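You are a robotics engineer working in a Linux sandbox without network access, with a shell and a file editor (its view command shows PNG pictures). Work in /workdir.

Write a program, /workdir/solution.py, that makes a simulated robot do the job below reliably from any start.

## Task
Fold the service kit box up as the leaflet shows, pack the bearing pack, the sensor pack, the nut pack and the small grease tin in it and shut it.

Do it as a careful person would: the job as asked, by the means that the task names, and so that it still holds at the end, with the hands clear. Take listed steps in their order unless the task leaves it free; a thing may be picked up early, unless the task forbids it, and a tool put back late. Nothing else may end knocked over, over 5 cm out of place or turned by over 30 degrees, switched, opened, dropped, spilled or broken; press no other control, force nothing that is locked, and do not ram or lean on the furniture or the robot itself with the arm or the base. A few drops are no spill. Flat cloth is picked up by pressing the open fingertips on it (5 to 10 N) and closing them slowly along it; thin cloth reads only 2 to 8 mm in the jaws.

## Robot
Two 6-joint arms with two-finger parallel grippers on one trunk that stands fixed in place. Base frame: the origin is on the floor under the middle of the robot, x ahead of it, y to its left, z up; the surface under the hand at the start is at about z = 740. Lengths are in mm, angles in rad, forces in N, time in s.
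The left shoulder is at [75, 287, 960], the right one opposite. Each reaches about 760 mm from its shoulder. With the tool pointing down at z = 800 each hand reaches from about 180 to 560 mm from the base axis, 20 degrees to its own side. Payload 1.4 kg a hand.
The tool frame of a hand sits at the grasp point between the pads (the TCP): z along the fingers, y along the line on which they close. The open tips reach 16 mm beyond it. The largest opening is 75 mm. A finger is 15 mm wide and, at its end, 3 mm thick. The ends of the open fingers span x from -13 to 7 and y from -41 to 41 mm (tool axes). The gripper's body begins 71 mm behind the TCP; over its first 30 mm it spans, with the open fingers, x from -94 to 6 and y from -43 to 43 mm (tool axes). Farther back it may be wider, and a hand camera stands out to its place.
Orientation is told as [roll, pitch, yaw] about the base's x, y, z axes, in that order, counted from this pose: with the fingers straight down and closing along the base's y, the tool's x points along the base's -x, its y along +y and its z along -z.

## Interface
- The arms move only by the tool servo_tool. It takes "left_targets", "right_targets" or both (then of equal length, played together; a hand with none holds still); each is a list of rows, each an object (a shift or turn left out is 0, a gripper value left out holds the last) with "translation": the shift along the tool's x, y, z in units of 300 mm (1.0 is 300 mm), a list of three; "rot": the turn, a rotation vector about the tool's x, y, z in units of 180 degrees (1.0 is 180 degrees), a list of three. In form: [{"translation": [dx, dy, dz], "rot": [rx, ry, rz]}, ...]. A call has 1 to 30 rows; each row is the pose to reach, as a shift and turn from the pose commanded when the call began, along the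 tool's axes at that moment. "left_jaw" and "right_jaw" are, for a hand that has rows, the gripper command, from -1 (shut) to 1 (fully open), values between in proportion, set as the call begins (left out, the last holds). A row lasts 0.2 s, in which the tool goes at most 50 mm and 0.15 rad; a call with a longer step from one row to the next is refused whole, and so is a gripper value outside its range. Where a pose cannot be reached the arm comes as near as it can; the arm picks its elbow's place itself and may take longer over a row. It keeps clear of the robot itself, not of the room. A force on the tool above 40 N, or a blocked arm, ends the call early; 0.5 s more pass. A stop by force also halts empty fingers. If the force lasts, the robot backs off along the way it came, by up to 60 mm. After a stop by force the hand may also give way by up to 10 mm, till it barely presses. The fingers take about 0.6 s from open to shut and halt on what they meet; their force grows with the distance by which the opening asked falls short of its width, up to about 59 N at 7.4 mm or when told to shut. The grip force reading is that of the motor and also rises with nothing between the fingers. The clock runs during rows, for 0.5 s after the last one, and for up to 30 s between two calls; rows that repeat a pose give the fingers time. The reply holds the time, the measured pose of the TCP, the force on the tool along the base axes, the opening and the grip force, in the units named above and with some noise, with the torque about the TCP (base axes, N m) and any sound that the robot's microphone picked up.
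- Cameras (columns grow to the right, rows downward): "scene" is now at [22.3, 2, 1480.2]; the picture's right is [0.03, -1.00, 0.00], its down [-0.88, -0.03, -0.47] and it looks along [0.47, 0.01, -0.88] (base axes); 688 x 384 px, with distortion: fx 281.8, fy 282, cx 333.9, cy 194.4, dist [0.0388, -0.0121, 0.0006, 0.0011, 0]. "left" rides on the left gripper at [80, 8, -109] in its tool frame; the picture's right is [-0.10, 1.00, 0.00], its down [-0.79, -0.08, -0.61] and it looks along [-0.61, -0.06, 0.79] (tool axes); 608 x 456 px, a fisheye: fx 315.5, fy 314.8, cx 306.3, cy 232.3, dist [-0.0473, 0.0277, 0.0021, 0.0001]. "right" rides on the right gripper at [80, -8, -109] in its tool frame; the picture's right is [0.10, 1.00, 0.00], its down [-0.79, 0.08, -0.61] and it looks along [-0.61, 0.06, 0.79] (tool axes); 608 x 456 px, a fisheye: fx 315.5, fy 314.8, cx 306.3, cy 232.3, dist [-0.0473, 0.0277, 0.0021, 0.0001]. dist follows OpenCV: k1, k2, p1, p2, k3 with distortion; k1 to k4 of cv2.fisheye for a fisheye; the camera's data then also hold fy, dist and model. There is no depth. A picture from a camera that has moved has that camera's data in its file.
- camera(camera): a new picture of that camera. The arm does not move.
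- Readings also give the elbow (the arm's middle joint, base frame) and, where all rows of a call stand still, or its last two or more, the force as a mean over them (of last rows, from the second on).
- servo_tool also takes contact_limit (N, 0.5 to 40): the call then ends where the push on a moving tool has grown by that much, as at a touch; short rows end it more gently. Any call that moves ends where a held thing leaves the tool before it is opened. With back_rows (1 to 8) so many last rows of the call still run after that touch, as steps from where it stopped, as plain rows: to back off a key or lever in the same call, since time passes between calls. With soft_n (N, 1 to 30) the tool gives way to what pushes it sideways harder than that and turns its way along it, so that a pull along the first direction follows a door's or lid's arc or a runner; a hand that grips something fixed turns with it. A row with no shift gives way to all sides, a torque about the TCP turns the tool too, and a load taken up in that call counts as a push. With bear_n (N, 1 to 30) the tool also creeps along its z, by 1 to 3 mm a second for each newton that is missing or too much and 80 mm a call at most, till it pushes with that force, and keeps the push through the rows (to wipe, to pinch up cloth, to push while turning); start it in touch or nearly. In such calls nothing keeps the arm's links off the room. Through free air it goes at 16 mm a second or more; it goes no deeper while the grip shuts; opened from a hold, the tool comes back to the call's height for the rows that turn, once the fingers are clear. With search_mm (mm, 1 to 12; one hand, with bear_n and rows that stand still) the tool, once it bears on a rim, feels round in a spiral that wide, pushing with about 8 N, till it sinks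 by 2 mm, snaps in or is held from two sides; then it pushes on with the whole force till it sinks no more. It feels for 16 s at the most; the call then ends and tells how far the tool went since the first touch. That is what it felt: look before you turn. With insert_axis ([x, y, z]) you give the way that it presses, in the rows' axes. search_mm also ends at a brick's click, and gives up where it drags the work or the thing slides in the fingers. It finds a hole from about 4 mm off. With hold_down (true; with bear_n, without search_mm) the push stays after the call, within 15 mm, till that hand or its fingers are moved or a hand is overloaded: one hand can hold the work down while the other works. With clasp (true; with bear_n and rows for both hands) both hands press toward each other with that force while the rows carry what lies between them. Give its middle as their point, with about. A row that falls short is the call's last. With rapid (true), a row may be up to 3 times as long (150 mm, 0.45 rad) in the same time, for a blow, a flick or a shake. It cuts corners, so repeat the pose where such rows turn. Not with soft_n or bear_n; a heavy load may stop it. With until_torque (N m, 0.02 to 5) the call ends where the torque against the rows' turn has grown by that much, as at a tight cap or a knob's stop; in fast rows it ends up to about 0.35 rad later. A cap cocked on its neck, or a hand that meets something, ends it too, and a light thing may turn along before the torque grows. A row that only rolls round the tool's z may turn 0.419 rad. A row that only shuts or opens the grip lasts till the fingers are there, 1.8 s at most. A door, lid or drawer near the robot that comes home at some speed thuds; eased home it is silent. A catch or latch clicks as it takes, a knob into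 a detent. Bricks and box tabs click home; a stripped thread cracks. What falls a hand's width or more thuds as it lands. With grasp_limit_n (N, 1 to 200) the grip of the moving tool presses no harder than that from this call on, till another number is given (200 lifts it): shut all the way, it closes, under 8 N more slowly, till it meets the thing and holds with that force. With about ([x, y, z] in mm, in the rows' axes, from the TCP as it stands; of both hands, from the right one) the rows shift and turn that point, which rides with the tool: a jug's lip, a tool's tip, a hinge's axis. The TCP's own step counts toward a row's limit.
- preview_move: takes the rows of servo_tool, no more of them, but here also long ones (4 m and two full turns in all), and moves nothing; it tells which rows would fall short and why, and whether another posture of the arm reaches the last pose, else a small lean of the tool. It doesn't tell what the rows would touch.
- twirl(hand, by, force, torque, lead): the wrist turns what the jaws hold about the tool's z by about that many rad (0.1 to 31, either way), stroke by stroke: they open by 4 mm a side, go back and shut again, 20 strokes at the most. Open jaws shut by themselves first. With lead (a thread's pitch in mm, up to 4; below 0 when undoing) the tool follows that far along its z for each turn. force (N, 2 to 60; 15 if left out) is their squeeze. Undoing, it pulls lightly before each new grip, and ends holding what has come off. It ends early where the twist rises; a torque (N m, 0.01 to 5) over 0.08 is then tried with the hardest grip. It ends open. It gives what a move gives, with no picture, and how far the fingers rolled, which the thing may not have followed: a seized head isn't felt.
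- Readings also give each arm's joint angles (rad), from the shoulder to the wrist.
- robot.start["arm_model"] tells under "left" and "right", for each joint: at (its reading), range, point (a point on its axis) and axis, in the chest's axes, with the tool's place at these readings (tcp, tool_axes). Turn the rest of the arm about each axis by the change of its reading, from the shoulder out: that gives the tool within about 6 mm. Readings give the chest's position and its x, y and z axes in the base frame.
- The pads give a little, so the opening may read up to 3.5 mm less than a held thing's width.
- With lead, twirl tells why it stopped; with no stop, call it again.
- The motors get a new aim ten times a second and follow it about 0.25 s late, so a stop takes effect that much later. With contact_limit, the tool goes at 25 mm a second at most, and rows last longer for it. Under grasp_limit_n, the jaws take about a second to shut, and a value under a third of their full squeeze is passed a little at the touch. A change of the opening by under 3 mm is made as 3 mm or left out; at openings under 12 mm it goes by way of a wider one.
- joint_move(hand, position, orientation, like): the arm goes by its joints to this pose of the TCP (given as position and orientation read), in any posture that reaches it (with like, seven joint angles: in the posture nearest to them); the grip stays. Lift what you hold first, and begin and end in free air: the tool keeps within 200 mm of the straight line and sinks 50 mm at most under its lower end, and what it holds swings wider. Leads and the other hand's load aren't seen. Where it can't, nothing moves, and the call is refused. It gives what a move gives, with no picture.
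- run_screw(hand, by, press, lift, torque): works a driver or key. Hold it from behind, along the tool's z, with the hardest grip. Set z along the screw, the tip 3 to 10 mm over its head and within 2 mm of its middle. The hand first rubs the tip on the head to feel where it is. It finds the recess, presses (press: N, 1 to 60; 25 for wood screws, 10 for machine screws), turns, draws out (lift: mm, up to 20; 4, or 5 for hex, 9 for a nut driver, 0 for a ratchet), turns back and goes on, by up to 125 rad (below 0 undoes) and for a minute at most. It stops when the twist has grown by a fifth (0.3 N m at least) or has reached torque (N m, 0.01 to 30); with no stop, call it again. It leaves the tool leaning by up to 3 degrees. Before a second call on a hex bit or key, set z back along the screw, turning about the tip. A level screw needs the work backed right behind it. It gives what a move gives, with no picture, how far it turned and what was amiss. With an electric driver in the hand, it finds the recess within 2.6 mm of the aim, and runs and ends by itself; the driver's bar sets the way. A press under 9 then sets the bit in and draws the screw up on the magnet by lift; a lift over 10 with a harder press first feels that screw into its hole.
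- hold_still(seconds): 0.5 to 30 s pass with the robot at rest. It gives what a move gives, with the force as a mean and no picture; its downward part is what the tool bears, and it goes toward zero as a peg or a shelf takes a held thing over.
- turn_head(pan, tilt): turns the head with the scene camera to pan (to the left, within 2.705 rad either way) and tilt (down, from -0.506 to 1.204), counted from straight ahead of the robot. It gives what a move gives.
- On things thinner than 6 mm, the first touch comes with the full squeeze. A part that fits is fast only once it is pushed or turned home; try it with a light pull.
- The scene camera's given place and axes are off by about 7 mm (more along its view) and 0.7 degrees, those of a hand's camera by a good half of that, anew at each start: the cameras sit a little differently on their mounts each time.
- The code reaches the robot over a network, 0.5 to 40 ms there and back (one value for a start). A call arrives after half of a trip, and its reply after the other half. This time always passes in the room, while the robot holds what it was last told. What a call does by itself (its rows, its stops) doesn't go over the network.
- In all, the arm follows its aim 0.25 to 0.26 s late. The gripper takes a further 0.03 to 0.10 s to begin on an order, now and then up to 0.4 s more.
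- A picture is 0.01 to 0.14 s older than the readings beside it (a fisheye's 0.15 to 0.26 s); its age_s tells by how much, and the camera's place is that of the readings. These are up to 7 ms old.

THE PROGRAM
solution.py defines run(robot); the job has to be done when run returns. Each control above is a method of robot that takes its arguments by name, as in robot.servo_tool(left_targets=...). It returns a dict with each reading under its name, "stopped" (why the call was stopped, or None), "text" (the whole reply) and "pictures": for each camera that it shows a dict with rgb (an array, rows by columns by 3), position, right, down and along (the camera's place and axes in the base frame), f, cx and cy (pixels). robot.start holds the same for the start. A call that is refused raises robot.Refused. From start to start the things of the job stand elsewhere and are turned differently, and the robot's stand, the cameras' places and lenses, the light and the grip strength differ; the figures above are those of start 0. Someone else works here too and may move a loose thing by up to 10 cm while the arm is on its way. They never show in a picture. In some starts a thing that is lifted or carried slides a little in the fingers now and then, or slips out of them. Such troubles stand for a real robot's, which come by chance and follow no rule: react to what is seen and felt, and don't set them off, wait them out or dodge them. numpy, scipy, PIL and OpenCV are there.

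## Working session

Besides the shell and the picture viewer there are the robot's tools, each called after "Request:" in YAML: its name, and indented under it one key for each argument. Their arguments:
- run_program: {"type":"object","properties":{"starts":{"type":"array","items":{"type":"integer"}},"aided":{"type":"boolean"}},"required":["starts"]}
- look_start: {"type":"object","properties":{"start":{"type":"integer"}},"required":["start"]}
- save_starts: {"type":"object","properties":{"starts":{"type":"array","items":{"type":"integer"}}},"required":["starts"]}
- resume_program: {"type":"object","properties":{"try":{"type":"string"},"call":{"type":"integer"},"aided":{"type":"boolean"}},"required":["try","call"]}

Start 0 reads:
time_s: 0.0
left_position: [257.4, 85.9, 993.8]
left_orientation: [-0.007, 0.007, -0.005]
left_contact_force: [0.2, -0.8, 0.8]
left_torque: [-0.01, 0.03, 0.03]
left_opening: 74.9
left_gripper_force: 0.1
left_joint angles: [0.721, 0.195, 0.0, 1.557, 1.391, 1.56, 0.716]
left_elbow: [114.1, 253.2, 1219.2]
right_position: [300.4, -146.4, 997.0]
right_orientation: [0.005, 0.0, 0.0]
right_contact_force: [0.4, 0.2, 0.1]
right_torque: [-0.02, 0.02, 0.02]
right_opening: 74.9
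right_gripper_force: 0.0
right_joint angles: [0.492, 0.194, 0.0, 1.545, 1.4, 1.566, 0.492]
right_elbow: [122.0, -266.0, 1219.1]
chest position: [-0.0, 0.0, 960.0]
chest axes: [[1.0, -0.0002, 0.0], [0.0002, 1.0, 0.0], [0.0, 0.0, 1.0]]
head pan, tilt: [0.03, 1.08]
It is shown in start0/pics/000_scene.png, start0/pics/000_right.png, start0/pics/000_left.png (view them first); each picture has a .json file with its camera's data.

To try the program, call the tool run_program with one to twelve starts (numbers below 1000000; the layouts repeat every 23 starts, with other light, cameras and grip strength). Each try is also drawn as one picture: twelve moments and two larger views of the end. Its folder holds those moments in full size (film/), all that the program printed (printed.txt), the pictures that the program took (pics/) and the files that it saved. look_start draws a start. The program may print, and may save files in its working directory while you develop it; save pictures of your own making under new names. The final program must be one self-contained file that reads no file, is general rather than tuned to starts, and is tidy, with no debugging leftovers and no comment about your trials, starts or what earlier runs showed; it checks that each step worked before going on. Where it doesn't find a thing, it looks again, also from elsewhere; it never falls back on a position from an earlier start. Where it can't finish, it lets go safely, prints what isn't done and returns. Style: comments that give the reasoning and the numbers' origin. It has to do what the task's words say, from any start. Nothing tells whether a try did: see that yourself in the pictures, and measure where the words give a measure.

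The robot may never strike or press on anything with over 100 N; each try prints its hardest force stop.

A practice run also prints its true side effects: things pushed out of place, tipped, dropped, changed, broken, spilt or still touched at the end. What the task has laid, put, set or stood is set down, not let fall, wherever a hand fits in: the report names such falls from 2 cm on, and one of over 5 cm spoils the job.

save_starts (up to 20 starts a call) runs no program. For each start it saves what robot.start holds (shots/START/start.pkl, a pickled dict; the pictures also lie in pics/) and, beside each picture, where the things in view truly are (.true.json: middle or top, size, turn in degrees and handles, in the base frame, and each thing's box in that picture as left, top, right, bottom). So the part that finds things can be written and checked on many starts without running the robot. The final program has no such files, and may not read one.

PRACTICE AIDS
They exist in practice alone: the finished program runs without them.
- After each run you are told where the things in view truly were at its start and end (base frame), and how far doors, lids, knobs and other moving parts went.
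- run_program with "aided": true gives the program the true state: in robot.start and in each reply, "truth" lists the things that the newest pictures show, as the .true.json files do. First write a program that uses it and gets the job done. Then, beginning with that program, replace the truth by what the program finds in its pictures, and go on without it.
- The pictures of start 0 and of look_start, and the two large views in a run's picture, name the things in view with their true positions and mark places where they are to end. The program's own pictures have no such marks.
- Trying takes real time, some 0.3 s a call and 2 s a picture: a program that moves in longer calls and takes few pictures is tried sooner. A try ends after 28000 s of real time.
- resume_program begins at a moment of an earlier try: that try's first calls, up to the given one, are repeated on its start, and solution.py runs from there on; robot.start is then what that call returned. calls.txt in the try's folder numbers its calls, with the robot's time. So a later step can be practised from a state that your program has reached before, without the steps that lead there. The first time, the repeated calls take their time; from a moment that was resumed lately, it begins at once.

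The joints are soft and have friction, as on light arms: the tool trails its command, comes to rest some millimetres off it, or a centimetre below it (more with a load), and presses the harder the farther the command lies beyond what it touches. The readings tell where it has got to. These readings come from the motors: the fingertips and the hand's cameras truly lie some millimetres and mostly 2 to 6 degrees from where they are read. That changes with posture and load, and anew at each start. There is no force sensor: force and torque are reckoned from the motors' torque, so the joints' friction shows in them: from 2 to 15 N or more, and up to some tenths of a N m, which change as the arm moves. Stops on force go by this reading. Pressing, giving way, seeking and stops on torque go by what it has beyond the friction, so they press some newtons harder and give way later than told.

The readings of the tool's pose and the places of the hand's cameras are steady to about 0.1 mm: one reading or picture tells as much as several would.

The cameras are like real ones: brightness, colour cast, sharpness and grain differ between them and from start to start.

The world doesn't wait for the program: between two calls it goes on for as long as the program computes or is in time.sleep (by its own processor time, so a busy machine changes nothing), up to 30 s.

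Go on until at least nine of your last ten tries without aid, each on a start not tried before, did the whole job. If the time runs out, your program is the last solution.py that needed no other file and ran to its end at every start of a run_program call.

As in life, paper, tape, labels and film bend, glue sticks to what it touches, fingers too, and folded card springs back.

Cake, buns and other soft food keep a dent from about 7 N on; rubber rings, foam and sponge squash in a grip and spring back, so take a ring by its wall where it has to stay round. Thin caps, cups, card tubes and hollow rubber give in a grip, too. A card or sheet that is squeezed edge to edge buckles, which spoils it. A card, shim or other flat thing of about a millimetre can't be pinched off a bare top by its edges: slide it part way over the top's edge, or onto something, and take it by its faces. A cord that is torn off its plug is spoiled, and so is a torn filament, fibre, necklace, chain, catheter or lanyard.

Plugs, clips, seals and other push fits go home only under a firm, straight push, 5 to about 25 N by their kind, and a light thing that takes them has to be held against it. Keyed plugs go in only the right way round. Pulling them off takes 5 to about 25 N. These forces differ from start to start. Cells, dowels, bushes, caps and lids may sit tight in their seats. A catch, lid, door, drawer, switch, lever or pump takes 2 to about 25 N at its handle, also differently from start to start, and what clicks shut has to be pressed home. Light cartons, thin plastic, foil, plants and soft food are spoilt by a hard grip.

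```bash
cd /workdir; ls -laR . | head -50; cat start0/pics/*.json; nproc; free -g; python3 -V
```

```text
.:
total 16
drwxr-xr-x  4 agent agent 4096 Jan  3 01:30 .
drwxr-xr-x 22 root  root  4096 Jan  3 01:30 ..
drwxr-xr-x  2 agent agent 4096 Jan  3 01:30 pics
drwxr-xr-x  3 agent agent 4096 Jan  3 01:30 start0

./pics:
total 8
drwxr-xr-x 2 agent agent 4096 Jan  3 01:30 .
drwxr-xr-x 4 agent agent 4096 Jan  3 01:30 ..

./start0:
total 12
drwxr-xr-x 3 agent agent 4096 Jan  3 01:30 .
drwxr-xr-x 4 agent agent 4096 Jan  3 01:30 ..
drwxr-xr-x 2 agent agent 4096 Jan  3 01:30 pics

./start0/pics:
total 1212
drwxr-xr-x 2 agent agent   4096 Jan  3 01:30 .
drwxr-xr-x 3 agent agent   4096 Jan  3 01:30 ..
-rw-r--r-- 1 agent agent    272 Jan  1  1970 000_left.json
-rw-r--r-- 1 agent agent 369545 Jan  1  1970 000_left.png
-rw-r--r-- 1 agent agent    272 Jan  1  1970 000_right.json
-rw-r--r-- 1 agent agent 438345 Jan  1  1970 000_right.png
-rw-r--r-- 1 agent agent    269 Jan  1  1970 000_scene.json
-rw-r--r-- 1 agent agent 402598 Jan  1  1970 000_scene.png
{"position": [178.5, 95.2, 1103.3], "right": [0.1013, 0.9948, -0.0079], "down": [0.7919, -0.0758, 0.606], "along": [0.6023, -0.0677, -0.7955], "f": 315.5, "cx": 306.3, "cy": 232.3, "fy": 314.8, "dist": [-0.0473, 0.0277, 0.0021, 0.0001], "model": "fisheye", "age_s": 0.221}{"position": [220.1, -154.5, 1105.3], "right": [-0.0976, 0.9952, 0.0048], "down": [0.787, 0.0741, 0.6125], "along": [0.6092, 0.0636, -0.7905], "f": 315.5, "cx": 306.3, "cy": 232.3, "fy": 314.8, "dist": [-0.0473, 0.0277, 0.0021, 0.0001], "model": "fisheye", "age_s": 0.185}{"position": [22.3, 2.0, 1480.2], "right": [0.0293, -0.9996, 0.0], "down": [-0.8816, -0.0258, -0.4712], "along": [0.471, 0.0138, -0.882], "f": 281.8, "cx": 333.9, "cy": 194.4, "fy": 282.0, "dist": [0.0388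, -0.0121, 0.0006, 0.0011, 0], "model": "radial", "age_s": 0.033}2
               total        used        free      shared  buff/cache   available
Mem:               3           0           3           0           0           3
Swap:              0           0           0
Python 3.13.15
```

View /workdir/start0/pics/000_scene.png

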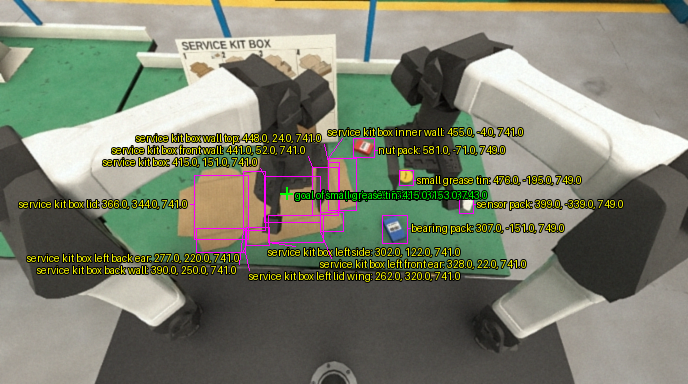

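View /workdir/start0/pics/000_right.png

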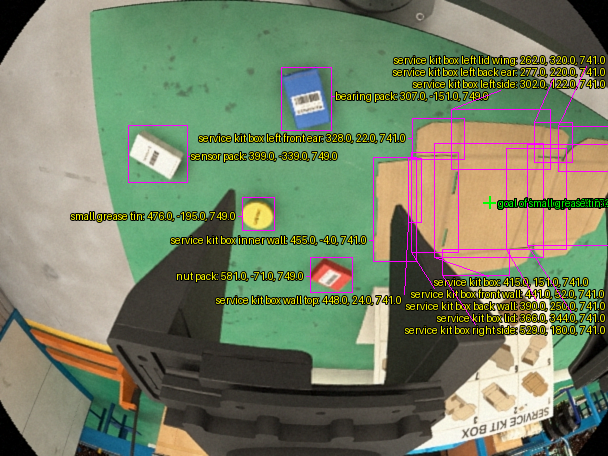

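View /workdir/start0/pics/000_left.png

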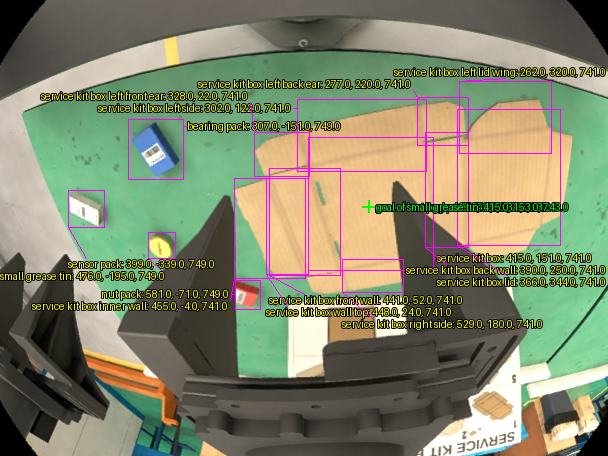

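Request:
save_starts:
  starts: [0,1,2,3,4,5,6,7,8,9,10,11,12,13,14,15,16,17,18,19]

```text
shots/0: start.pkl, pics/000_scene.true.json, pics/000_right.true.json, pics/000_left.true.json
shots/1: start.pkl, pics/000_scene.true.json, pics/000_right.true.json, pics/000_left.true.json
shots/2: start.pkl, pics/000_scene.true.json, pics/000_right.true.json, pics/000_left.true.json
shots/3: start.pkl, pics/000_scene.true.json, pics/000_right.true.json, pics/000_left.true.json
shots/4: start.pkl, pics/000_scene.true.json, pics/000_right.true.json, pics/000_left.true.json
shots/5: start.pkl, pics/000_scene.true.json, pics/000_right.true.json, pics/000_left.true.json
shots/6: start.pkl, pics/000_scene.true.json, pics/000_right.true.json, pics/000_left.true.json
shots/7: start.pkl, pics/000_scene.true.json, pics/000_right.true.json, pics/000_left.true.json
shots/8: start.pkl, pics/000_scene.true.json, pics/000_right.true.json, pics/000_left.true.json
shots/9: start.pkl, pics/000_scene.true.json, pics/000_right.true.json, pics/000_left.true.json
shots/10: start.pkl, pics/000_scene.true.json, pics/000_right.true.json, pics/000_left.true.json
shots/11: start.pkl, pics/000_scene.true.json, pics/000_right.true.json, pics/000_left.true.json
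shots/12: start.pkl, pics/000_scene.true.json, pics/000_right.true.json, pics/000_left.true.json
shots/13: start.pkl, pics/000_scene.true.json, pics/000_right.true.json, pics/000_left.true.json
shots/14: start.pkl, pics/000_scene.true.json, pics/000_right.true.json, pics/000_left.true.json
shots/15: start.pkl, pics/000_scene.true.json, pics/000_right.true.json, pics/000_left.true.json
shots/16: start.pkl, pics/000_scene.true.json, pics/000_right.true.json, pics/000_left.true.json
shots/17: start.pkl, pics/000_scene.true.json, pics/000_right.true.json, pics/000_left.true.json
shots/18: start.pkl, pics/000_scene.true.json, pics/000_right.true.json, pics/000_left.true.json
shots/19: start.pkl, pics/000_scene.true.json, pics/000_right.true.json, pics/000_left.true.json
```

Request:
look_start:
  start: 1

```text
time_s: 0.0
left_position: [268.6, 47.4, 952.8]
left_orientation: [-0.007, 0.002, -0.002]
left_contact_force: [-0.4, -1.0, -0.7]
left_torque: [-0.02, 0.02, 0.01]
left_opening: 75.0
left_gripper_force: 0.1
left_joint angles: [0.782, 0.326, 0.0, 1.553, 1.258, 1.564, 0.78]
left_elbow: [134.1, 225.8, 1210.1]
right_position: [343.5, -248.4, 988.0]
right_orientation: [0.007, -0.007, 0.0]
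right_contact_force: [0.2, -0.8, -0.3]
right_torque: [0.02, -0.02, 0.01]
right_opening: 75.0
right_gripper_force: 0.1
right_joint angles: [0.154, 0.22, 0.0, 1.546, 1.367, 1.566, 0.154]
right_elbow: [137.0, -287.9, 1218.0]
chest position: [0.2, 0.0, 960.1]
chest axes: [[1.0, 0.0, 0.0], [0.0, 1.0, 0.0], [0.0, 0.0, 1.0]]
head pan, tilt: [0.044, 1.147]
pictures: runs/002_start1/pics/000_scene.png, runs/002_start1/pics/000_right.png, runs/002_start1/pics/000_left.png
```

```bash
cd /workdir; ls -R shots/0; cat shots/0/pics/000_scene.true.json; echo; python3 -c "
import pickle
d=pickle.load(open('shots/0/start.pkl','rb'))
for k,v in d.items():
    if k=='pictures':
        for c,p in v.items(): print(c,{a:(b if a!='rgb' else b.shape) for a,b in p.items()})
    else: print(k,':',v)
"; pip list 2>/dev/null
```

```text
shots/0:
pics
start.pkl

shots/0/pics:
000_left.json
000_left.png
000_left.true.json
000_right.json
000_right.png
000_right.true.json
000_scene.json
000_scene.png
000_scene.true.json
{"time_s": 0.0, "things": [{"name": "service kit box", "centre": [415.0, 151.0, 741.0], "size": [183.0, 153.0, 3.0], "yaw": 14.0, "tilt": 0, "foot_top_z": [740.0, 743.0], "box": [264, 176, 320, 222]}, {"name": "bearing pack", "centre": [307.0, -151.0, 749.0], "size": [40.0, 66.0, 18.0], "yaw": -67.0, "tilt": 0, "foot_top_z": [740.0, 758.0], "box": [382, 215, 407, 243]}, {"name": "service kit box inside", "top": [415.0, 153.0, 743.0], "size": [156.0, 116.0], "yaw": 14.0}, {"name": "sensor pack", "centre": [399.0, -339.0, 749.0], "size": [36.0, 70.0, 18.0], "yaw": 152.0, "tilt": 0, "foot_top_z": [740.0, 758.0], "box": [459, 196, 473, 213]}, {"name": "nut pack", "centre": [581.0, -71.0, 749.0], "size": [40.0, 56.0, 18.0], "yaw": 156.0, "tilt": 0, "foot_top_z": [740.0, 758.0], "box": [353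, 138, 374, 157]}, {"name": "small grease tin", "centre": [476.0, -195.0, 749.0], "size": [43.0, 43.0, 18.0], "yaw": 170.0, "tilt": 0, "foot_top_z": [740.0, 758.0], "box": [399, 170, 413, 185]}, {"name": "service kit box left side", "centre": [302.0, 122.0, 741.0], "moves": "turns", "axis": [-0.25, 0.97, 0.0], "pivot": [327.0, 128.0, 741.0], "now": 0.0, "shut_open": [90.0, 0.0], "box": [268, 215, 323, 242]}, {"name": "service kit box left front ear", "centre": [328.0, 22.0, 741.0], "handles": [[343.0, 3.0, 741.0]], "moves": "turns", "axis": [-0.97, -0.25, 0.0], "pivot": [320.0, 51.0, 741.0], "now": -0.0, "shut_open": [90.0, 0.0], "box": [320, 212, 343, 231]}, {"name": "service kit box left back ear", "centre": [277.0, 220.0, 741.0], "handles": [[281.0, 244.0, 741.0]], "moves": "turns", "axis": [0.97, 0.25, 0.0], "pivot": [283.0, 192.0, 741.0], "now": 0.0, "shut_open": [90.0, 0.0], "box": [246, 227, 269, 245]}, {"name": "service kit box front wall", "centre": [441.0, 52.0, 741.0], "moves": "turns", "axis": [-0.97, -0.25, 0.0], "pivot": [435.0, 77.0, 741.0], "now": -0.0, "shut_open": [90.0, 0.0], "box": [312, 167, 338, 215]}, {"name": "service kit box wall top", "centre": [448.0, 24.0, 741.0], "moves": "turns", "axis": [-0.97, -0.25, 0.0], "pivot": [447.0, 27.0, 741.0], "now": -0.0, "shut_open": [90.0, 0.0], "box": [328, 162, 339, 210]}, {"name": "service kit box inner wall", "centre": [455.0, -4.0, 741.0], "handles": [[460.0, -20.0, 741.0]], "moves": "turns", "axis": [-0.97, -0.25, 0.0], "pivot": [449.0, 21.0, 741.0], "now": -0.0, "shut_open": [90.0, 0.0], "box": [328, 158, 356, 210]}, {"name": "service kit box back wall", "centre": [390.0, 250.0, 741.0], "moves": "turns", "axis": [0.97, 0.25, 0.0], "pivot": [396.0, 225.0, 741.0], "now": -0.0, "shut_open": [90.0, 0.0], "box":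 [243, 171, 265, 230]}, {"name": "service kit box left lid wing", "centre": [262.0, 320.0, 741.0], "handles": [[244.0, 328.0, 741.0]], "moves": "turns", "axis": [-0.25, 0.97, 0.0], "pivot": [281.0, 322.0, 741.0], "now": 0.0, "shut_open": [90.0, 0.0], "box": [196, 228, 245, 252]}, {"name": "service kit box lid", "centre": [366.0, 344.0, 741.0], "moves": "turns", "axis": [0.97, 0.25, 0.0], "pivot": [384.0, 274.0, 741.0], "now": 0.0, "shut_open": [90.0, 0.0], "box": [194, 175, 248, 239]}, {"name": "service kit box right side", "centre": [529.0, 180.0, 741.0], "moves": "turns", "axis": [0.25, -0.97, 0.0], "pivot": [504.0, 174.0, 741.0], "now": 0.0, "shut_open": [90.0, 0.0]}]}
stopped : None
text : time_s: 0.0
left_position: [257.4, 85.9, 993.8]
left_orientation: [-0.007, 0.007, -0.005]
left_contact_force: [0.2, -0.8, 0.8]
left_torque: [-0.01, 0.03, 0.03]
left_opening: 74.9
left_gripper_force: 0.1
left_joint angles: [0.721, 0.195, 0.0, 1.557, 1.391, 1.56, 0.716]
left_elbow: [114.1, 253.2, 1219.2]
right_position: [300.4, -146.4, 997.0]
right_orientation: [0.005, 0.0, 0.0]
right_contact_force: [0.4, 0.2, 0.1]
right_torque: [-0.02, 0.02, 0.02]
right_opening: 74.9
right_gripper_force: 0.0
right_joint angles: [0.492, 0.194, 0.0, 1.545, 1.4, 1.566, 0.492]
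right_elbow: [122.0, -266.0, 1219.1]
chest position: [-0.0, 0.0, 960.0]
chest axes: [[1.0, -0.0002, 0.0], [0.0002, 1.0, 0.0], [0.0, 0.0, 1.0]]
head pan, tilt: [0.03, 1.08]
time_s : 0.0
left_position : [257.4, 85.9, 993.8]
left_orientation : [-0.007, 0.007, -0.005]
left_contact_force : [0.2, -0.8, 0.8]
left_torque : [-0.01, 0.03, 0.03]
left_opening : 74.9
left_gripper_force : 0.1
left_joint angles : [0.721, 0.195, 0.0, 1.557, 1.391, 1.56, 0.716]
left_elbow : [114.1, 253.2, 1219.2]
right_position : [300.4, -146.4, 997.0]
right_orientation : [0.005, 0.0, 0.0]
right_contact_force : [0.4, 0.2, 0.1]
right_torque : [-0.02, 0.02, 0.02]
right_opening : 74.9
right_gripper_force : 0.0
right_joint angles : [0.492, 0.194, 0.0, 1.545, 1.4, 1.566, 0.492]
right_elbow : [122.0, -266.0, 1219.1]
chest position : [-0.0, 0.0, 960.0]
chest axes : [[1.0, -0.0002, 0.0], [0.0002, 1.0, 0.0], [0.0, 0.0, 1.0]]
head pan, tilt : [0.03, 1.08]
scene {'position': array([  22.3,    2. , 1480.2]), 'right': array([ 0.0293, -0.9996,  0.    ]), 'down': array([-0.8816, -0.0258, -0.4712]), 'along': array([ 0.471 ,  0.0138, -0.882 ]), 'f': 281.8, 'cx': 333.9, 'cy': 194.4, 'fy': 282.0, 'dist': array([ 0.0388, -0.0121,  0.0006,  0.0011,  0.    ]), 'model': 'radial', 'age_s': 0.033, 'rgb': (384, 688, 3)}
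right {'position': array([ 220.1, -154.5, 1105.3]), 'right': array([-0.0976,  0.9952,  0.0048]), 'down': array([0.787 , 0.0741, 0.6125]), 'along': array([ 0.6092,  0.0636, -0.7905]), 'f': 315.5, 'cx': 306.3, 'cy': 232.3, 'fy': 314.8, 'dist': array([-0.0473,  0.0277,  0.0021,  0.0001]), 'model': 'fisheye', 'age_s': 0.185, 'rgb': (456, 608, 3)}
left {'position': array([ 178.5,   95.2, 1103.3]), 'right': array([ 0.1013,  0.9948, -0.0079]), 'down': array([ 0.7919, -0.0758,  0.606 ]), 'along': array([ 0.6023, -0.0677, -0.7955]), 'f': 315.5, 'cx': 306.3, 'cy': 232.3, 'fy': 314.8, 'dist': array([-0.0473,  0.0277,  0.0021,  0.0001]), 'model': 'fisheye', 'age_s': 0.221, 'rgb': (456, 608, 3)}
arm_model : {'left': {'at': [0.72117, 0.19583, 0.00017, 1.55701, 1.39033, 1.56102, 0.71628], 'range': [[-2.58309, 3.01942], [-1.53589, 2.05949], [0.0, 0.0], [0.03491, 3.05433], [-1.53589, 1.53589], [0.03491, 3.10669], [-2.05949, 2.05949]], 'point': [[60.0, 300.0, -40.9], [75.0, 286.8, 0.0], [75.0, 286.8, 0.0], [113.6, 252.9, 259.0], [302.7, 86.6, 273.6], [332.3, 60.6, 199.6], [302.4, 86.5, 164.4]], 'axis': [[0.0, 0.0, -1.0], [0.6602, 0.7511, 0.0], [0.0, 0.0, 0.0], [0.6602, 0.7511, 0.0], [0.6602, 0.7511, 0.0], [0.7511, -0.6602, -0.0014], [0.0074, 0.0064, 1.0]], 'slides': [False, False, False, False, False, False, False], 'tcp': [257.4, 85.9, 33.7], 'tool_axes': [[-1.0, 0.0047, 0.0074], [0.0047, 1.0, -0.0064], [-0.0074, -0.0064, -1.0]]}, 'right': {'at': [0.49253, 0.19391, 0.0, 1.54479, 1.39958, 1.56626, 0.49288], 'range': [[-2.58309, 3.01942], [-1.53589, 2.05949], [0.0, 0.0], [0.03491, 3.05433], [-1.53589, 1.53589], [0.03491, 3.10669], [-2.05949, 2.05949]], 'point': [[60.0, -300.0, -40.9], [77.6, -290.5, 0.0], [77.6, -290.5, 0.0], [122.4, -266.5, 259.0], [344.1, -147.5, 277.2], [379.2, -128.7,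 203.4], [344.4, -147.2, 167.9]], 'axis': [[0.0, 0.0, 1.0], [-0.4729, 0.8811, 0.0], [0.0, 0.0, 0.0], [-0.4729, 0.8811, 0.0], [-0.4729, 0.8811, 0.0], [-0.8811, -0.4729, -0.0032], [0.0007, 0.0055, -1.0]], 'slides': [False, False, False, False, False, False, False], 'tcp': [300.5, -146.5, 36.9], 'tool_axes': [[-1.0, 0.0004, -0.0007], [0.0004, 1.0, 0.0055], [0.0007, 0.0055, -1.0]]}}
```

View /workdir/runs/002_start1/pics/000_scene.png

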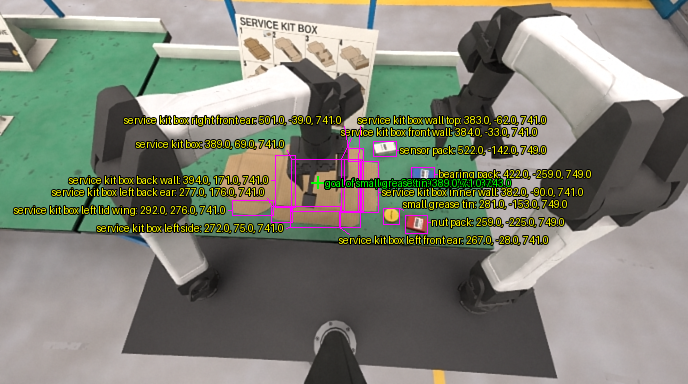

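Request:
save_starts:
  starts: [20,21,22,23,24,25]

```text
shots/20: start.pkl, pics/000_scene.true.json, pics/000_right.true.json, pics/000_left.true.json
shots/21: start.pkl, pics/000_scene.true.json, pics/000_right.true.json, pics/000_left.true.json
shots/22: start.pkl, pics/000_scene.true.json, pics/000_right.true.json, pics/000_left.true.json
shots/23: start.pkl, pics/000_scene.true.json, pics/000_right.true.json, pics/000_left.true.json
shots/24: start.pkl, pics/000_scene.true.json, pics/000_right.true.json, pics/000_left.true.json
shots/25: start.pkl, pics/000_scene.true.json, pics/000_right.true.json, pics/000_left.true.json
```

```bash
cd /workdir; cat > summ.py <<'E'
import json,glob,pickle,numpy as np
from PIL import Image
for s in range(26):
    T={}
    for c in ['scene','left','right']:
        try:
            for t in json.load(open(f'shots/{s}/pics/000_{c}.true.json'))['things']: T[t['name']]=t
        except Exception as e: pass
    if not T: continue
    d=pickle.load(open(f'shots/{s}/start.pkl','rb'))
    b=T['service kit box']
    print(s,'box',b['centre'],b['size'],b['yaw'],T.get('service kit box inside',{}).get('size'), 'lid',T.get('service kit box lid',{}).get('centre'), d['left_position'],d['right_position'],d['head pan, tilt'])
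    print('    ',[(k[:6],t['centre'][:2],t['size'],t['yaw']) for k,t in T.items() if not k.startswith('service')])
ims=[Image.open(f'shots/{s}/pics/000_scene.png').crop((120,0,560,300)) for s in range(20)]
M=Image.new('RGB',(440*4,300*5))
for i,im in enumerate(ims): M.paste(im,(440*(i%4),300*(i//4)))
M.save('pics/m0.png')
E
python3 summ.py
```

```text
0 box [415.0, 151.0, 741.0] [183.0, 153.0, 3.0] 14.0 [156.0, 116.0] lid [366.0, 344.0, 741.0] [257.4, 85.9, 993.8] [300.4, -146.4, 997.0] [0.03, 1.08]
     [('bearin', [307.0, -151.0], [40.0, 66.0, 18.0], -67.0), ('sensor', [399.0, -339.0], [36.0, 70.0, 18.0], 152.0), ('nut pa', [581.0, -71.0], [40.0, 56.0, 18.0], 156.0), ('small ', [476.0, -195.0], [43.0, 43.0, 18.0], 170.0)]
1 box [389.0, 69.0, 741.0] [183.0, 153.0, 3.0] -3.0 [156.0, 116.0] lid None [268.6, 47.4, 952.8] [343.5, -248.4, 988.0] [0.044, 1.147]
     [('bearin', [422.0, -259.0], [40.0, 66.0, 18.0], 171.0), ('sensor', [522.0, -142.0], [36.0, 70.0, 18.0], 13.0), ('nut pa', [259.0, -225.0], [40.0, 56.0, 18.0], 166.0), ('small ', [281.0, -153.0], [43.0, 43.0, 18.0], -7.0)]
2 box [472.0, 182.0, 741.0] [183.0, 153.0, 3.0] -32.0 [156.0, 116.0] lid None [315.8, 104.6, 952.5] [308.9, -123.1, 972.1] [-0.031, 1.026]
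     [('bearin', [637.0, -164.0], [40.0, 66.0, 18.0], -4.0), ('sensor', [464.0, -260.0], [36.0, 70.0, 18.0], 78.0), ('nut pa', [406.0, -94.0], [40.0, 56.0, 18.0], 171.0), ('small ', [497.0, -92.0], [43.0, 43.0, 18.0], 0.0)]
3 box [486.0, 263.0, 741.0] [183.0, 153.0, 3.0] -24.0 [156.0, 116.0] lid None [326.3, 223.0, 990.7] [356.6, -488.5, 950.6] [0.396, 1.105]
     [('bearin', [651.0, -109.0], [40.0, 66.0, 18.0], 101.0), ('sensor', [559.0, -204.0], [36.0, 70.0, 18.0], 7.0), ('nut pa', [579.0, -5.0], [40.0, 56.0, 18.0], 26.0), ('small ', [674.0, 45.0], [43.0, 43.0, 18.0], 93.0)]
4 box [428.0, 188.0, 741.0] [183.0, 153.0, 3.0] 13.0 [156.0, 116.0] lid None [306.9, 131.4, 982.3] [271.4, -450.4, 1009.7] [-0.08, 1.11]
     [('bearin', [408.0, -57.0], [40.0, 66.0, 18.0], 118.0), ('sensor', [380.0, -208.0], [36.0, 70.0, 18.0], -178.0), ('nut pa', [541.0, -155.0], [40.0, 56.0, 18.0], -47.0), ('small ', [259.0, 4.0], [43.0, 43.0, 18.0], -108.0)]
5 box [427.0, 171.0, 741.0] [183.0, 153.0, 3.0] -10.0 [156.0, 116.0] lid None [311.0, 118.5, 951.6] [344.2, -192.7, 951.2] [0.152, 0.997]
     [('bearin', [500.0, -257.0], [40.0, 66.0, 18.0], 83.0), ('sensor', [410.0, -100.0], [36.0, 70.0, 18.0], 93.0), ('nut pa', [575.0, -89.0], [40.0, 56.0, 18.0], -108.0), ('small ', [340.0, -281.0], [43.0, 43.0, 18.0], 38.0)]
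6 box [352.0, 119.0, 741.0] [183.0, 153.0, 3.0] -23.0 [156.0, 116.0] lid None [262.0, 83.9, 1005.5] [360.8, -261.2, 952.8] [0.086, 1.07]
     [('bearin', [320.0, -295.0], [40.0, 66.0, 18.0], -26.0), ('sensor', [506.0, -277.0], [36.0, 70.0, 18.0], -168.0), ('nut pa', [530.0, -92.0], [40.0, 56.0, 18.0], 151.0), ('small ', [407.0, -209.0], [43.0, 43.0, 18.0], -59.0)]
7 box [470.0, 299.0, 741.0] [183.0, 153.0, 3.0] 151.0 [156.0, 116.0] lid [373.0, 126.0, 741.0] [296.6, 155.0, 994.7] [309.9, -117.3, 952.6] [0.281, 0.829]
     [('bearin', [414.0, -43.0], [40.0, 66.0, 18.0], 100.0), ('sensor', [543.0, -199.0], [36.0, 70.0, 18.0], 92.0), ('nut pa', [719.0, -43.0], [40.0, 56.0, 18.0], -148.0), ('small ', [559.0, -50.0], [43.0, 43.0, 18.0], 99.0)]
8 box [390.0, 287.0, 741.0] [183.0, 153.0, 3.0] 15.0 [156.0, 116.0] lid None [310.4, 236.6, 980.9] [299.9, -396.7, 949.8] [0.682, 1.107]
     [('bearin', [553.0, -95.0], [40.0, 66.0, 18.0], 145.0), ('sensor', [418.0, 27.0], [36.0, 70.0, 18.0], 166.0), ('nut pa', [289.0, -71.0], [40.0, 56.0, 18.0], -87.0), ('small ', [235.0, 88.0], [43.0, 43.0, 18.0], 178.0)]
9 box [445.0, 126.0, 741.0] [183.0, 153.0, 3.0] 10.0 [156.0, 116.0] lid [412.0, 323.0, 741.0] [316.5, 104.8, 951.4] [333.8, -209.6, 951.1] [0.079, 1.072]
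     [('bearin', [375.0, -242.0], [40.0, 66.0, 18.0], 27.0), ('sensor', [473.0, -209.0], [36.0, 70.0, 18.0], -4.0), ('nut pa', [573.0, -173.0], [40.0, 56.0, 18.0], 33.0), ('small ', [635.0, -318.0], [43.0, 43.0, 18.0], -124.0)]
10 box [504.0, 282.0, 741.0] [183.0, 153.0, 3.0] 2.0 [156.0, 116.0] lid None [298.6, 150.9, 972.2] [322.8, -85.0, 951.1] [0.052, 1.04]
     [('bearin', [522.0, -9.0], [40.0, 66.0, 18.0], 102.0), ('sensor', [513.0, -180.0], [36.0, 70.0, 18.0], 59.0), ('nut pa', [393.0, -145.0], [40.0, 56.0, 18.0], -73.0), ('small ', [435.0, -71.0], [43.0, 43.0, 18.0], -180.0)]
11 box [329.0, 133.0, 741.0] [183.0, 153.0, 3.0] 5.0 [156.0, 116.0] lid None [316.5, 109.9, 951.2] [291.8, -161.8, 1023.7] [0.087, 1.11]
     [('bearin', [429.0, -118.0], [40.0, 66.0, 18.0], -113.0), ('sensor', [558.0, -38.0], [36.0, 70.0, 18.0], 165.0), ('nut pa', [518.0, -277.0], [40.0, 56.0, 18.0], -90.0), ('small ', [265.0, -197.0], [43.0, 43.0, 18.0], 132.0)]
12 box [426.0, 207.0, 741.0] [183.0, 153.0, 3.0] 10.0 [156.0, 116.0] lid None [256.2, 91.1, 1005.1] [314.8, -237.3, 1012.8] [-0.237, 1.058]
     [('bearin', [314.0, -142.0], [40.0, 66.0, 18.0], -99.0), ('sensor', [428.0, -252.0], [36.0, 70.0, 18.0], -5.0), ('nut pa', [494.0, -110.0], [40.0, 56.0, 18.0], 72.0), ('small ', [303.0, -262.0], [43.0, 43.0, 18.0], 134.0)]
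13 box [494.0, 169.0, 741.0] [183.0, 153.0, 3.0] 6.0 [156.0, 116.0] lid None [321.6, 95.2, 951.4] [247.1, -480.9, 984.9] [-0.276, 0.97]
     [('bearin', [600.0, -197.0], [40.0, 66.0, 18.0], 53.0), ('sensor', [499.0, -220.0], [36.0, 70.0, 18.0], -80.0), ('nut pa', [595.0, -112.0], [40.0, 56.0, 18.0], 157.0), ('small ', [395.0, -93.0], [43.0, 43.0, 18.0], 143.0)]
14 box [474.0, 154.0, 741.0] [183.0, 153.0, 3.0] 19.0 [156.0, 116.0] lid [409.0, 342.0, 741.0] [303.0, 141.0, 986.5] [293.2, -159.7, 1002.1] [-0.021, 1.026]
     [('bearin', [577.0, -271.0], [40.0, 66.0, 18.0], 104.0), ('sensor', [519.0, -126.0], [36.0, 70.0, 18.0], -30.0), ('nut pa', [617.0, -90.0], [40.0, 56.0, 18.0], -51.0), ('small ', [349.0, -180.0], [43.0, 43.0, 18.0], -100.0)]
15 box [555.0, 146.0, 741.0] [183.0, 153.0, 3.0] 37.0 [156.0, 116.0] lid [434.0, 304.0, 741.0] [255.3, 94.0, 1011.2] [351.3, -177.2, 951.9] [0.143, 1.07]
     [('bearin', [614.0, -122.0], [40.0, 66.0, 18.0], 105.0), ('sensor', [524.0, -108.0], [36.0, 70.0, 18.0], 12.0), ('nut pa', [429.0, -121.0], [40.0, 56.0, 18.0], 7.0), ('small ', [369.0, -261.0], [43.0, 43.0, 18.0], -106.0)]
16 box [425.0, 211.0, 741.0] [183.0, 153.0, 3.0] -14.0 [156.0, 116.0] lid None [278.6, 186.2, 1024.9] [280.3, -435.6, 980.2] [0.035, 0.916]
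     [('bearin', [505.0, -7.0], [40.0, 66.0, 18.0], -131.0), ('sensor', [410.0, -41.0], [36.0, 70.0, 18.0], 94.0), ('nut pa', [402.0, -110.0], [40.0, 56.0, 18.0], -57.0), ('small ', [707.0, -70.0], [43.0, 43.0, 18.0], 0.0)]
17 box [366.0, 372.0, 741.0] [183.0, 153.0, 3.0] 33.0 [156.0, 116.0] lid None [348.2, 370.7, 952.1] [271.7, -24.6, 951.8] [0.482, 1.136]
     [('bearin', [405.0, -175.0], [40.0, 66.0, 18.0], 107.0), ('sensor', [287.0, -4.0], [36.0, 70.0, 18.0], 92.0), ('nut pa', [381.0, 75.0], [40.0, 56.0, 18.0], 109.0), ('small ', [296.0, -136.0], [43.0, 43.0, 18.0], 21.0)]
18 box [402.0, 145.0, 741.0] [183.0, 153.0, 3.0] -36.0 [156.0, 116.0] lid None [359.5, 160.7, 951.1] [259.6, -463.0, 1013.2] [-0.281, 1.093]
     [('bearin', [445.0, -81.0], [40.0, 66.0, 18.0], 31.0), ('sensor', [310.0, -74.0], [36.0, 70.0, 18.0], -89.0), ('nut pa', [347.0, -147.0], [40.0, 56.0, 18.0], -134.0), ('small ', [538.0, -173.0], [43.0, 43.0, 18.0], 74.0)]
19 box [447.0, 259.0, 741.0] [183.0, 153.0, 3.0] 3.0 [156.0, 116.0] lid None [284.7, 174.9, 1010.1] [261.6, -75.3, 980.9] [-0.023, 1.086]
     [('bearin', [364.0, -80.0], [40.0, 66.0, 18.0], 26.0), ('sensor', [301.0, 28.0], [36.0, 70.0, 18.0], 9.0), ('nut pa', [527.0, -42.0], [40.0, 56.0, 18.0], -133.0), ('small ', [389.0, -230.0], [43.0, 43.0, 18.0], 67.0)]
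20 box [485.0, 268.0, 741.0] [183.0, 153.0, 3.0] 32.0 [156.0, 116.0] lid [380.0, 437.0, 741.0] [349.2, 185.2, 952.3] [348.0, -496.6, 952.9] [0.37, 0.941]
     [('bearin', [404.0, -221.0], [40.0, 66.0, 18.0], 30.0), ('sensor', [617.0, -125.0], [36.0, 70.0, 18.0], 88.0), ('nut pa', [374.0, 8.0], [40.0, 56.0, 18.0], 128.0), ('small ', [528.0, -126.0], [43.0, 43.0, 18.0], 60.0)]
21 box [475.0, 178.0, 741.0] [183.0, 153.0, 3.0] 24.0 [156.0, 116.0] lid [394.0, 360.0, 741.0] [318.5, 102.8, 952.2] [359.3, -162.0, 950.4] [-0.415, 0.932]
     [('bearin', [467.0, -138.0], [40.0, 66.0, 18.0], 98.0), ('sensor', [393.0, -57.0], [36.0, 70.0, 18.0], -172.0), ('nut pa', [622.0, -143.0], [40.0, 56.0, 18.0], -45.0), ('small ', [400.0, -294.0], [43.0, 43.0, 18.0], -101.0)]
22 box [494.0, 104.0, 741.0] [183.0, 153.0, 3.0] 33.0 [156.0, 116.0] lid [386.0, 271.0, 741.0] [268.1, 47.1, 996.5] [224.0, -500.5, 1014.5] [-0.237, 1.068]
     [('bearin', [453.0, -120.0], [40.0, 66.0, 18.0], 98.0), ('sensor', [399.0, -337.0], [36.0, 70.0, 18.0], 35.0), ('nut pa', [404.0, -210.0], [40.0, 56.0, 18.0], 90.0), ('small ', [276.0, -286.0], [43.0, 43.0, 18.0], -128.0)]
23 box [415.0, 151.0, 741.0] [183.0, 153.0, 3.0] 14.0 [156.0, 116.0] lid None [321.0, 81.3, 952.2] [332.9, -212.3, 951.0] [-0.232, 1.086]
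     [('bearin', [307.0, -151.0], [40.0, 66.0, 18.0], -67.0), ('sensor', [399.0, -339.0], [36.0, 70.0, 18.0], 152.0), ('nut pa', [581.0, -71.0], [40.0, 56.0, 18.0], 156.0), ('small ', [476.0, -195.0], [43.0, 43.0, 18.0], 170.0)]
24 box [389.0, 69.0, 741.0] [183.0, 153.0, 3.0] -3.0 [156.0, 116.0] lid None [269.7, 46.6, 952.7] [287.9, -169.3, 983.5] [-0.141, 1.093]
     [('bearin', [422.0, -259.0], [40.0, 66.0, 18.0], 171.0), ('sensor', [522.0, -142.0], [36.0, 70.0, 18.0], 13.0), ('nut pa', [259.0, -225.0], [40.0, 56.0, 18.0], 166.0), ('small ', [281.0, -153.0], [43.0, 43.0, 18.0], -7.0)]
25 box [472.0, 182.0, 741.0] [183.0, 153.0, 3.0] -32.0 [156.0, 116.0] lid None [354.2, 175.7, 952.2] [300.1, -146.5, 999.4] [-0.11, 1.028]
     [('bearin', [637.0, -164.0], [40.0, 66.0, 18.0], -4.0), ('sensor', [464.0, -260.0], [36.0, 70.0, 18.0], 78.0), ('nut pa', [406.0, -94.0], [40.0, 56.0, 18.0], 171.0), ('small ', [497.0, -92.0], [43.0, 43.0, 18.0], 0.0)]
```

View /workdir/pics/m0.png

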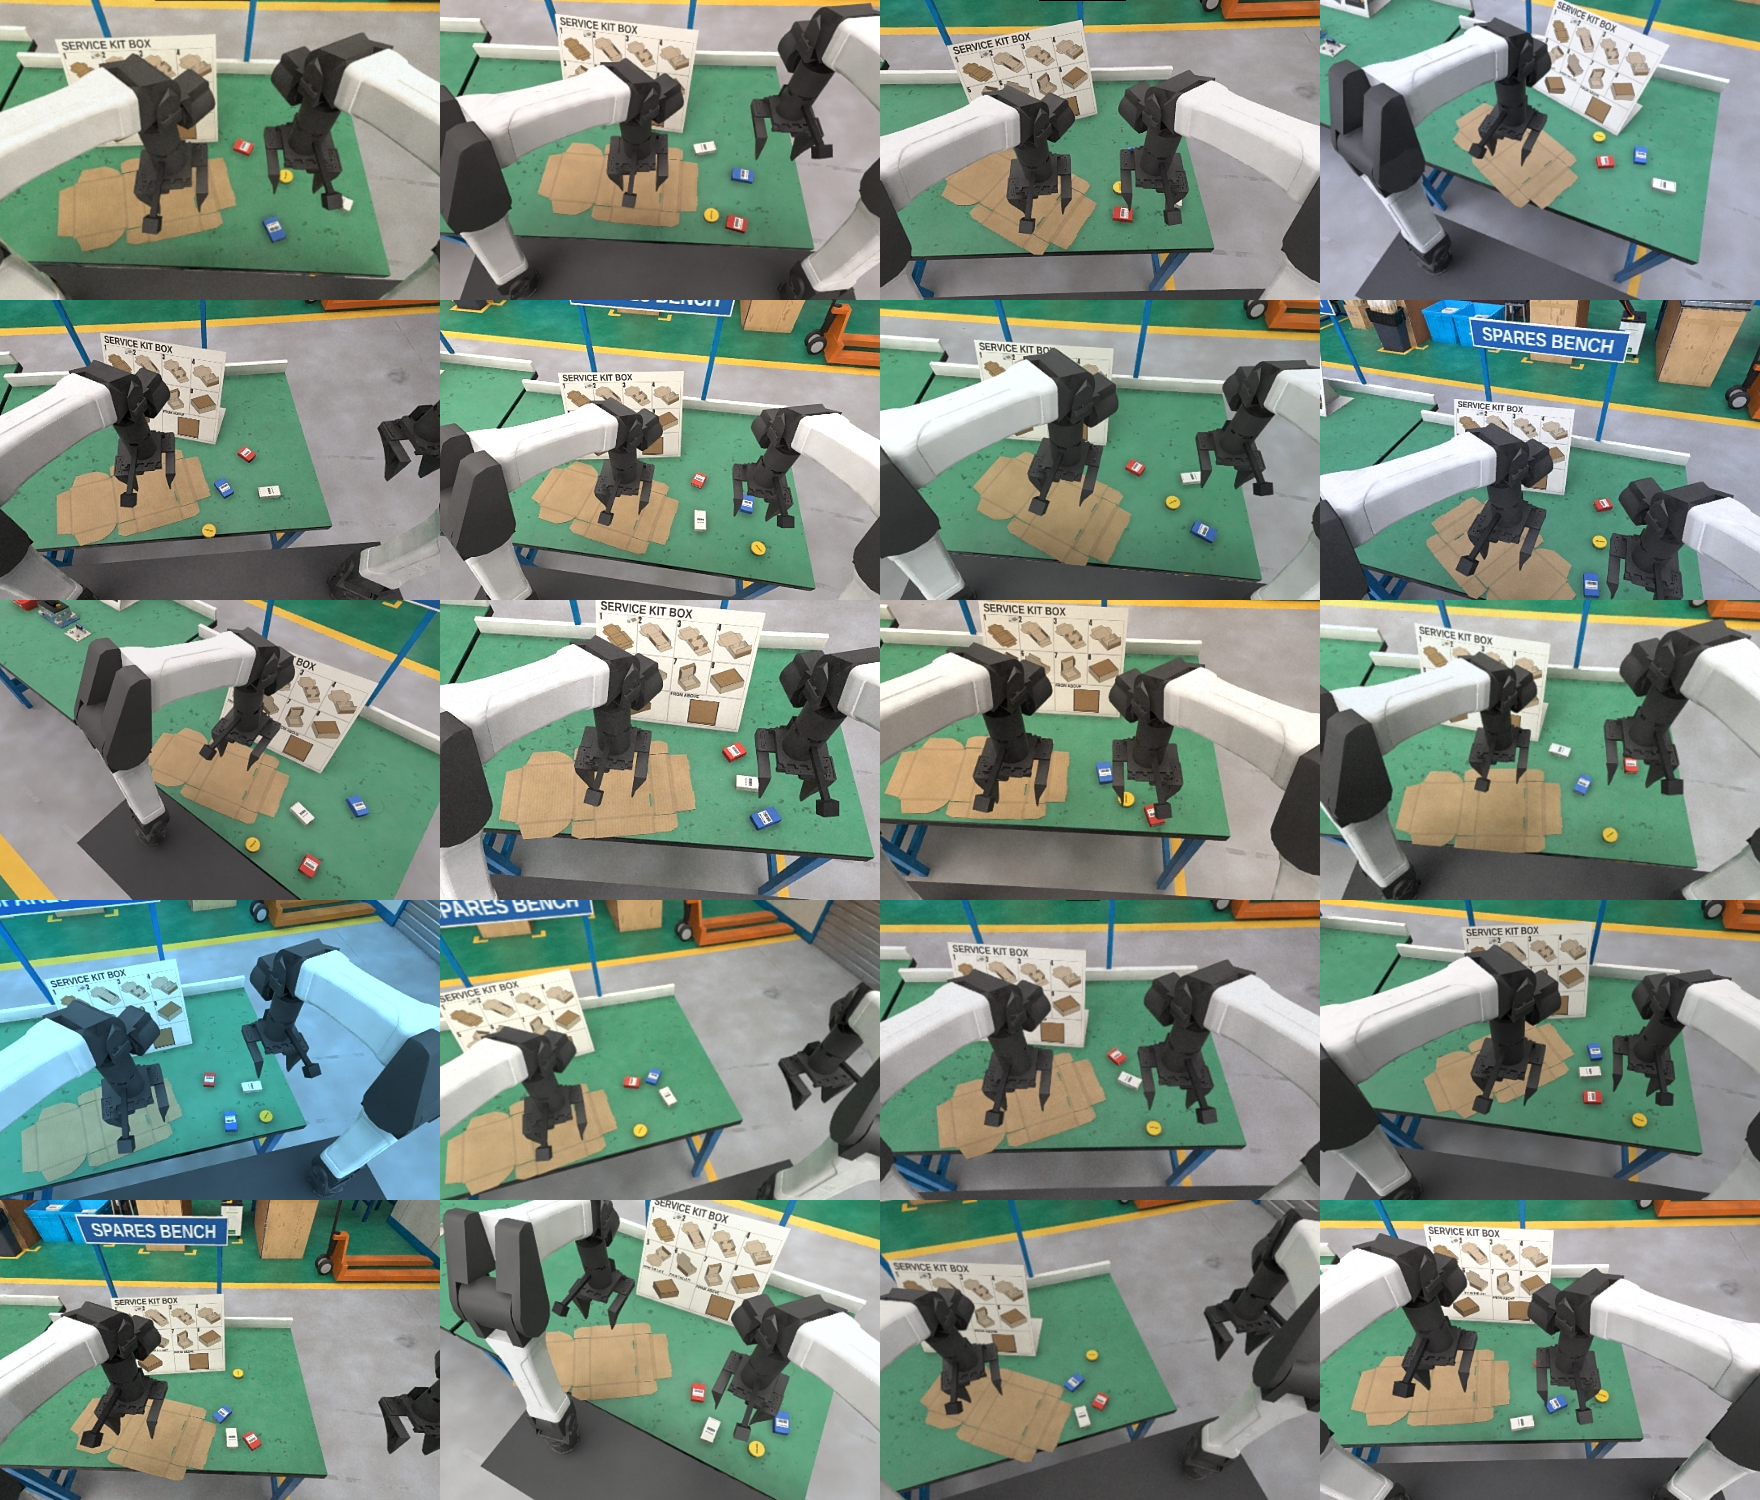

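```bash
cd /workdir; cat > solution.py <<'E'
import numpy as np, os, sys, json, pickle
from scipy.spatial.transform import Rotation as Rot
R0=np.diag([-1.,1,-1])
def Rof(o): return Rot.from_euler('xyz',o).as_matrix()@R0
def run(robot):
    print(os.getcwd(), os.listdir('.'), sys.version, [m for m in dir(robot) if not m.startswith('__')])
    s=robot.start
    print(json.dumps(s.get('truth'))[:300])
    cmd={h:(np.array(s[h+'_position']),Rof(s[h+'_orientation'])) for h in('left','right')}
    def mv(h,p,R,**k):
        p0,Ra=cmd[h]; p=np.array(p,float)
        d=Ra.T@(p-p0); rv=Rot.from_matrix(Ra.T@R).as_rotvec()
        n=int(max(np.linalg.norm(d)/35,np.linalg.norm(rv)/0.12))+1
        rows=[dict(translation=list(d*(i+1)/n/300),rot=list(rv*(i+1)/n/np.pi)) for i in range(n)]
        r=robot.servo_tool(**{h+'_targets':rows},**k)
        cmd[h]=(p,R)
        print('CMD',h,p, Rot.from_matrix(R@R0).as_euler('xyz').round(3));print(r['text']); print(list(r.keys()), list(r['pictures'].keys()))
        return r
    def cam(c):
        r=robot.camera(camera=c); print(r['text']); print(json.dumps(r.get('truth')))
    mv('left',[300,420,1050],Rof([0,0,0]))
    mv('right',[300,-330,1050],Rof([0,0,0]))
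    robot.turn_head(pan=0.3,tilt=0.95)
    cam('scene')
    mv('left',[450,200,1000],Rof([0,-0.5,0]))
    cam('left')
    mv('left',[520,180,950],Rof([0,-0.5,0]))
    cam('left')
    mv('left',[560,180,900],Rof([0,-0.4,0]))
    cam('left')
    mv('left',[420,180,900],Rof([0,0.3,0]))
    cam('left')
    mv('left',[420,100,830],Rof([0,0.2,0]))
    cam('left')
    mv('left',[400,300,830],Rof([0,0.2,0]))
    cam('left')
E
```

```text
(no output)
```

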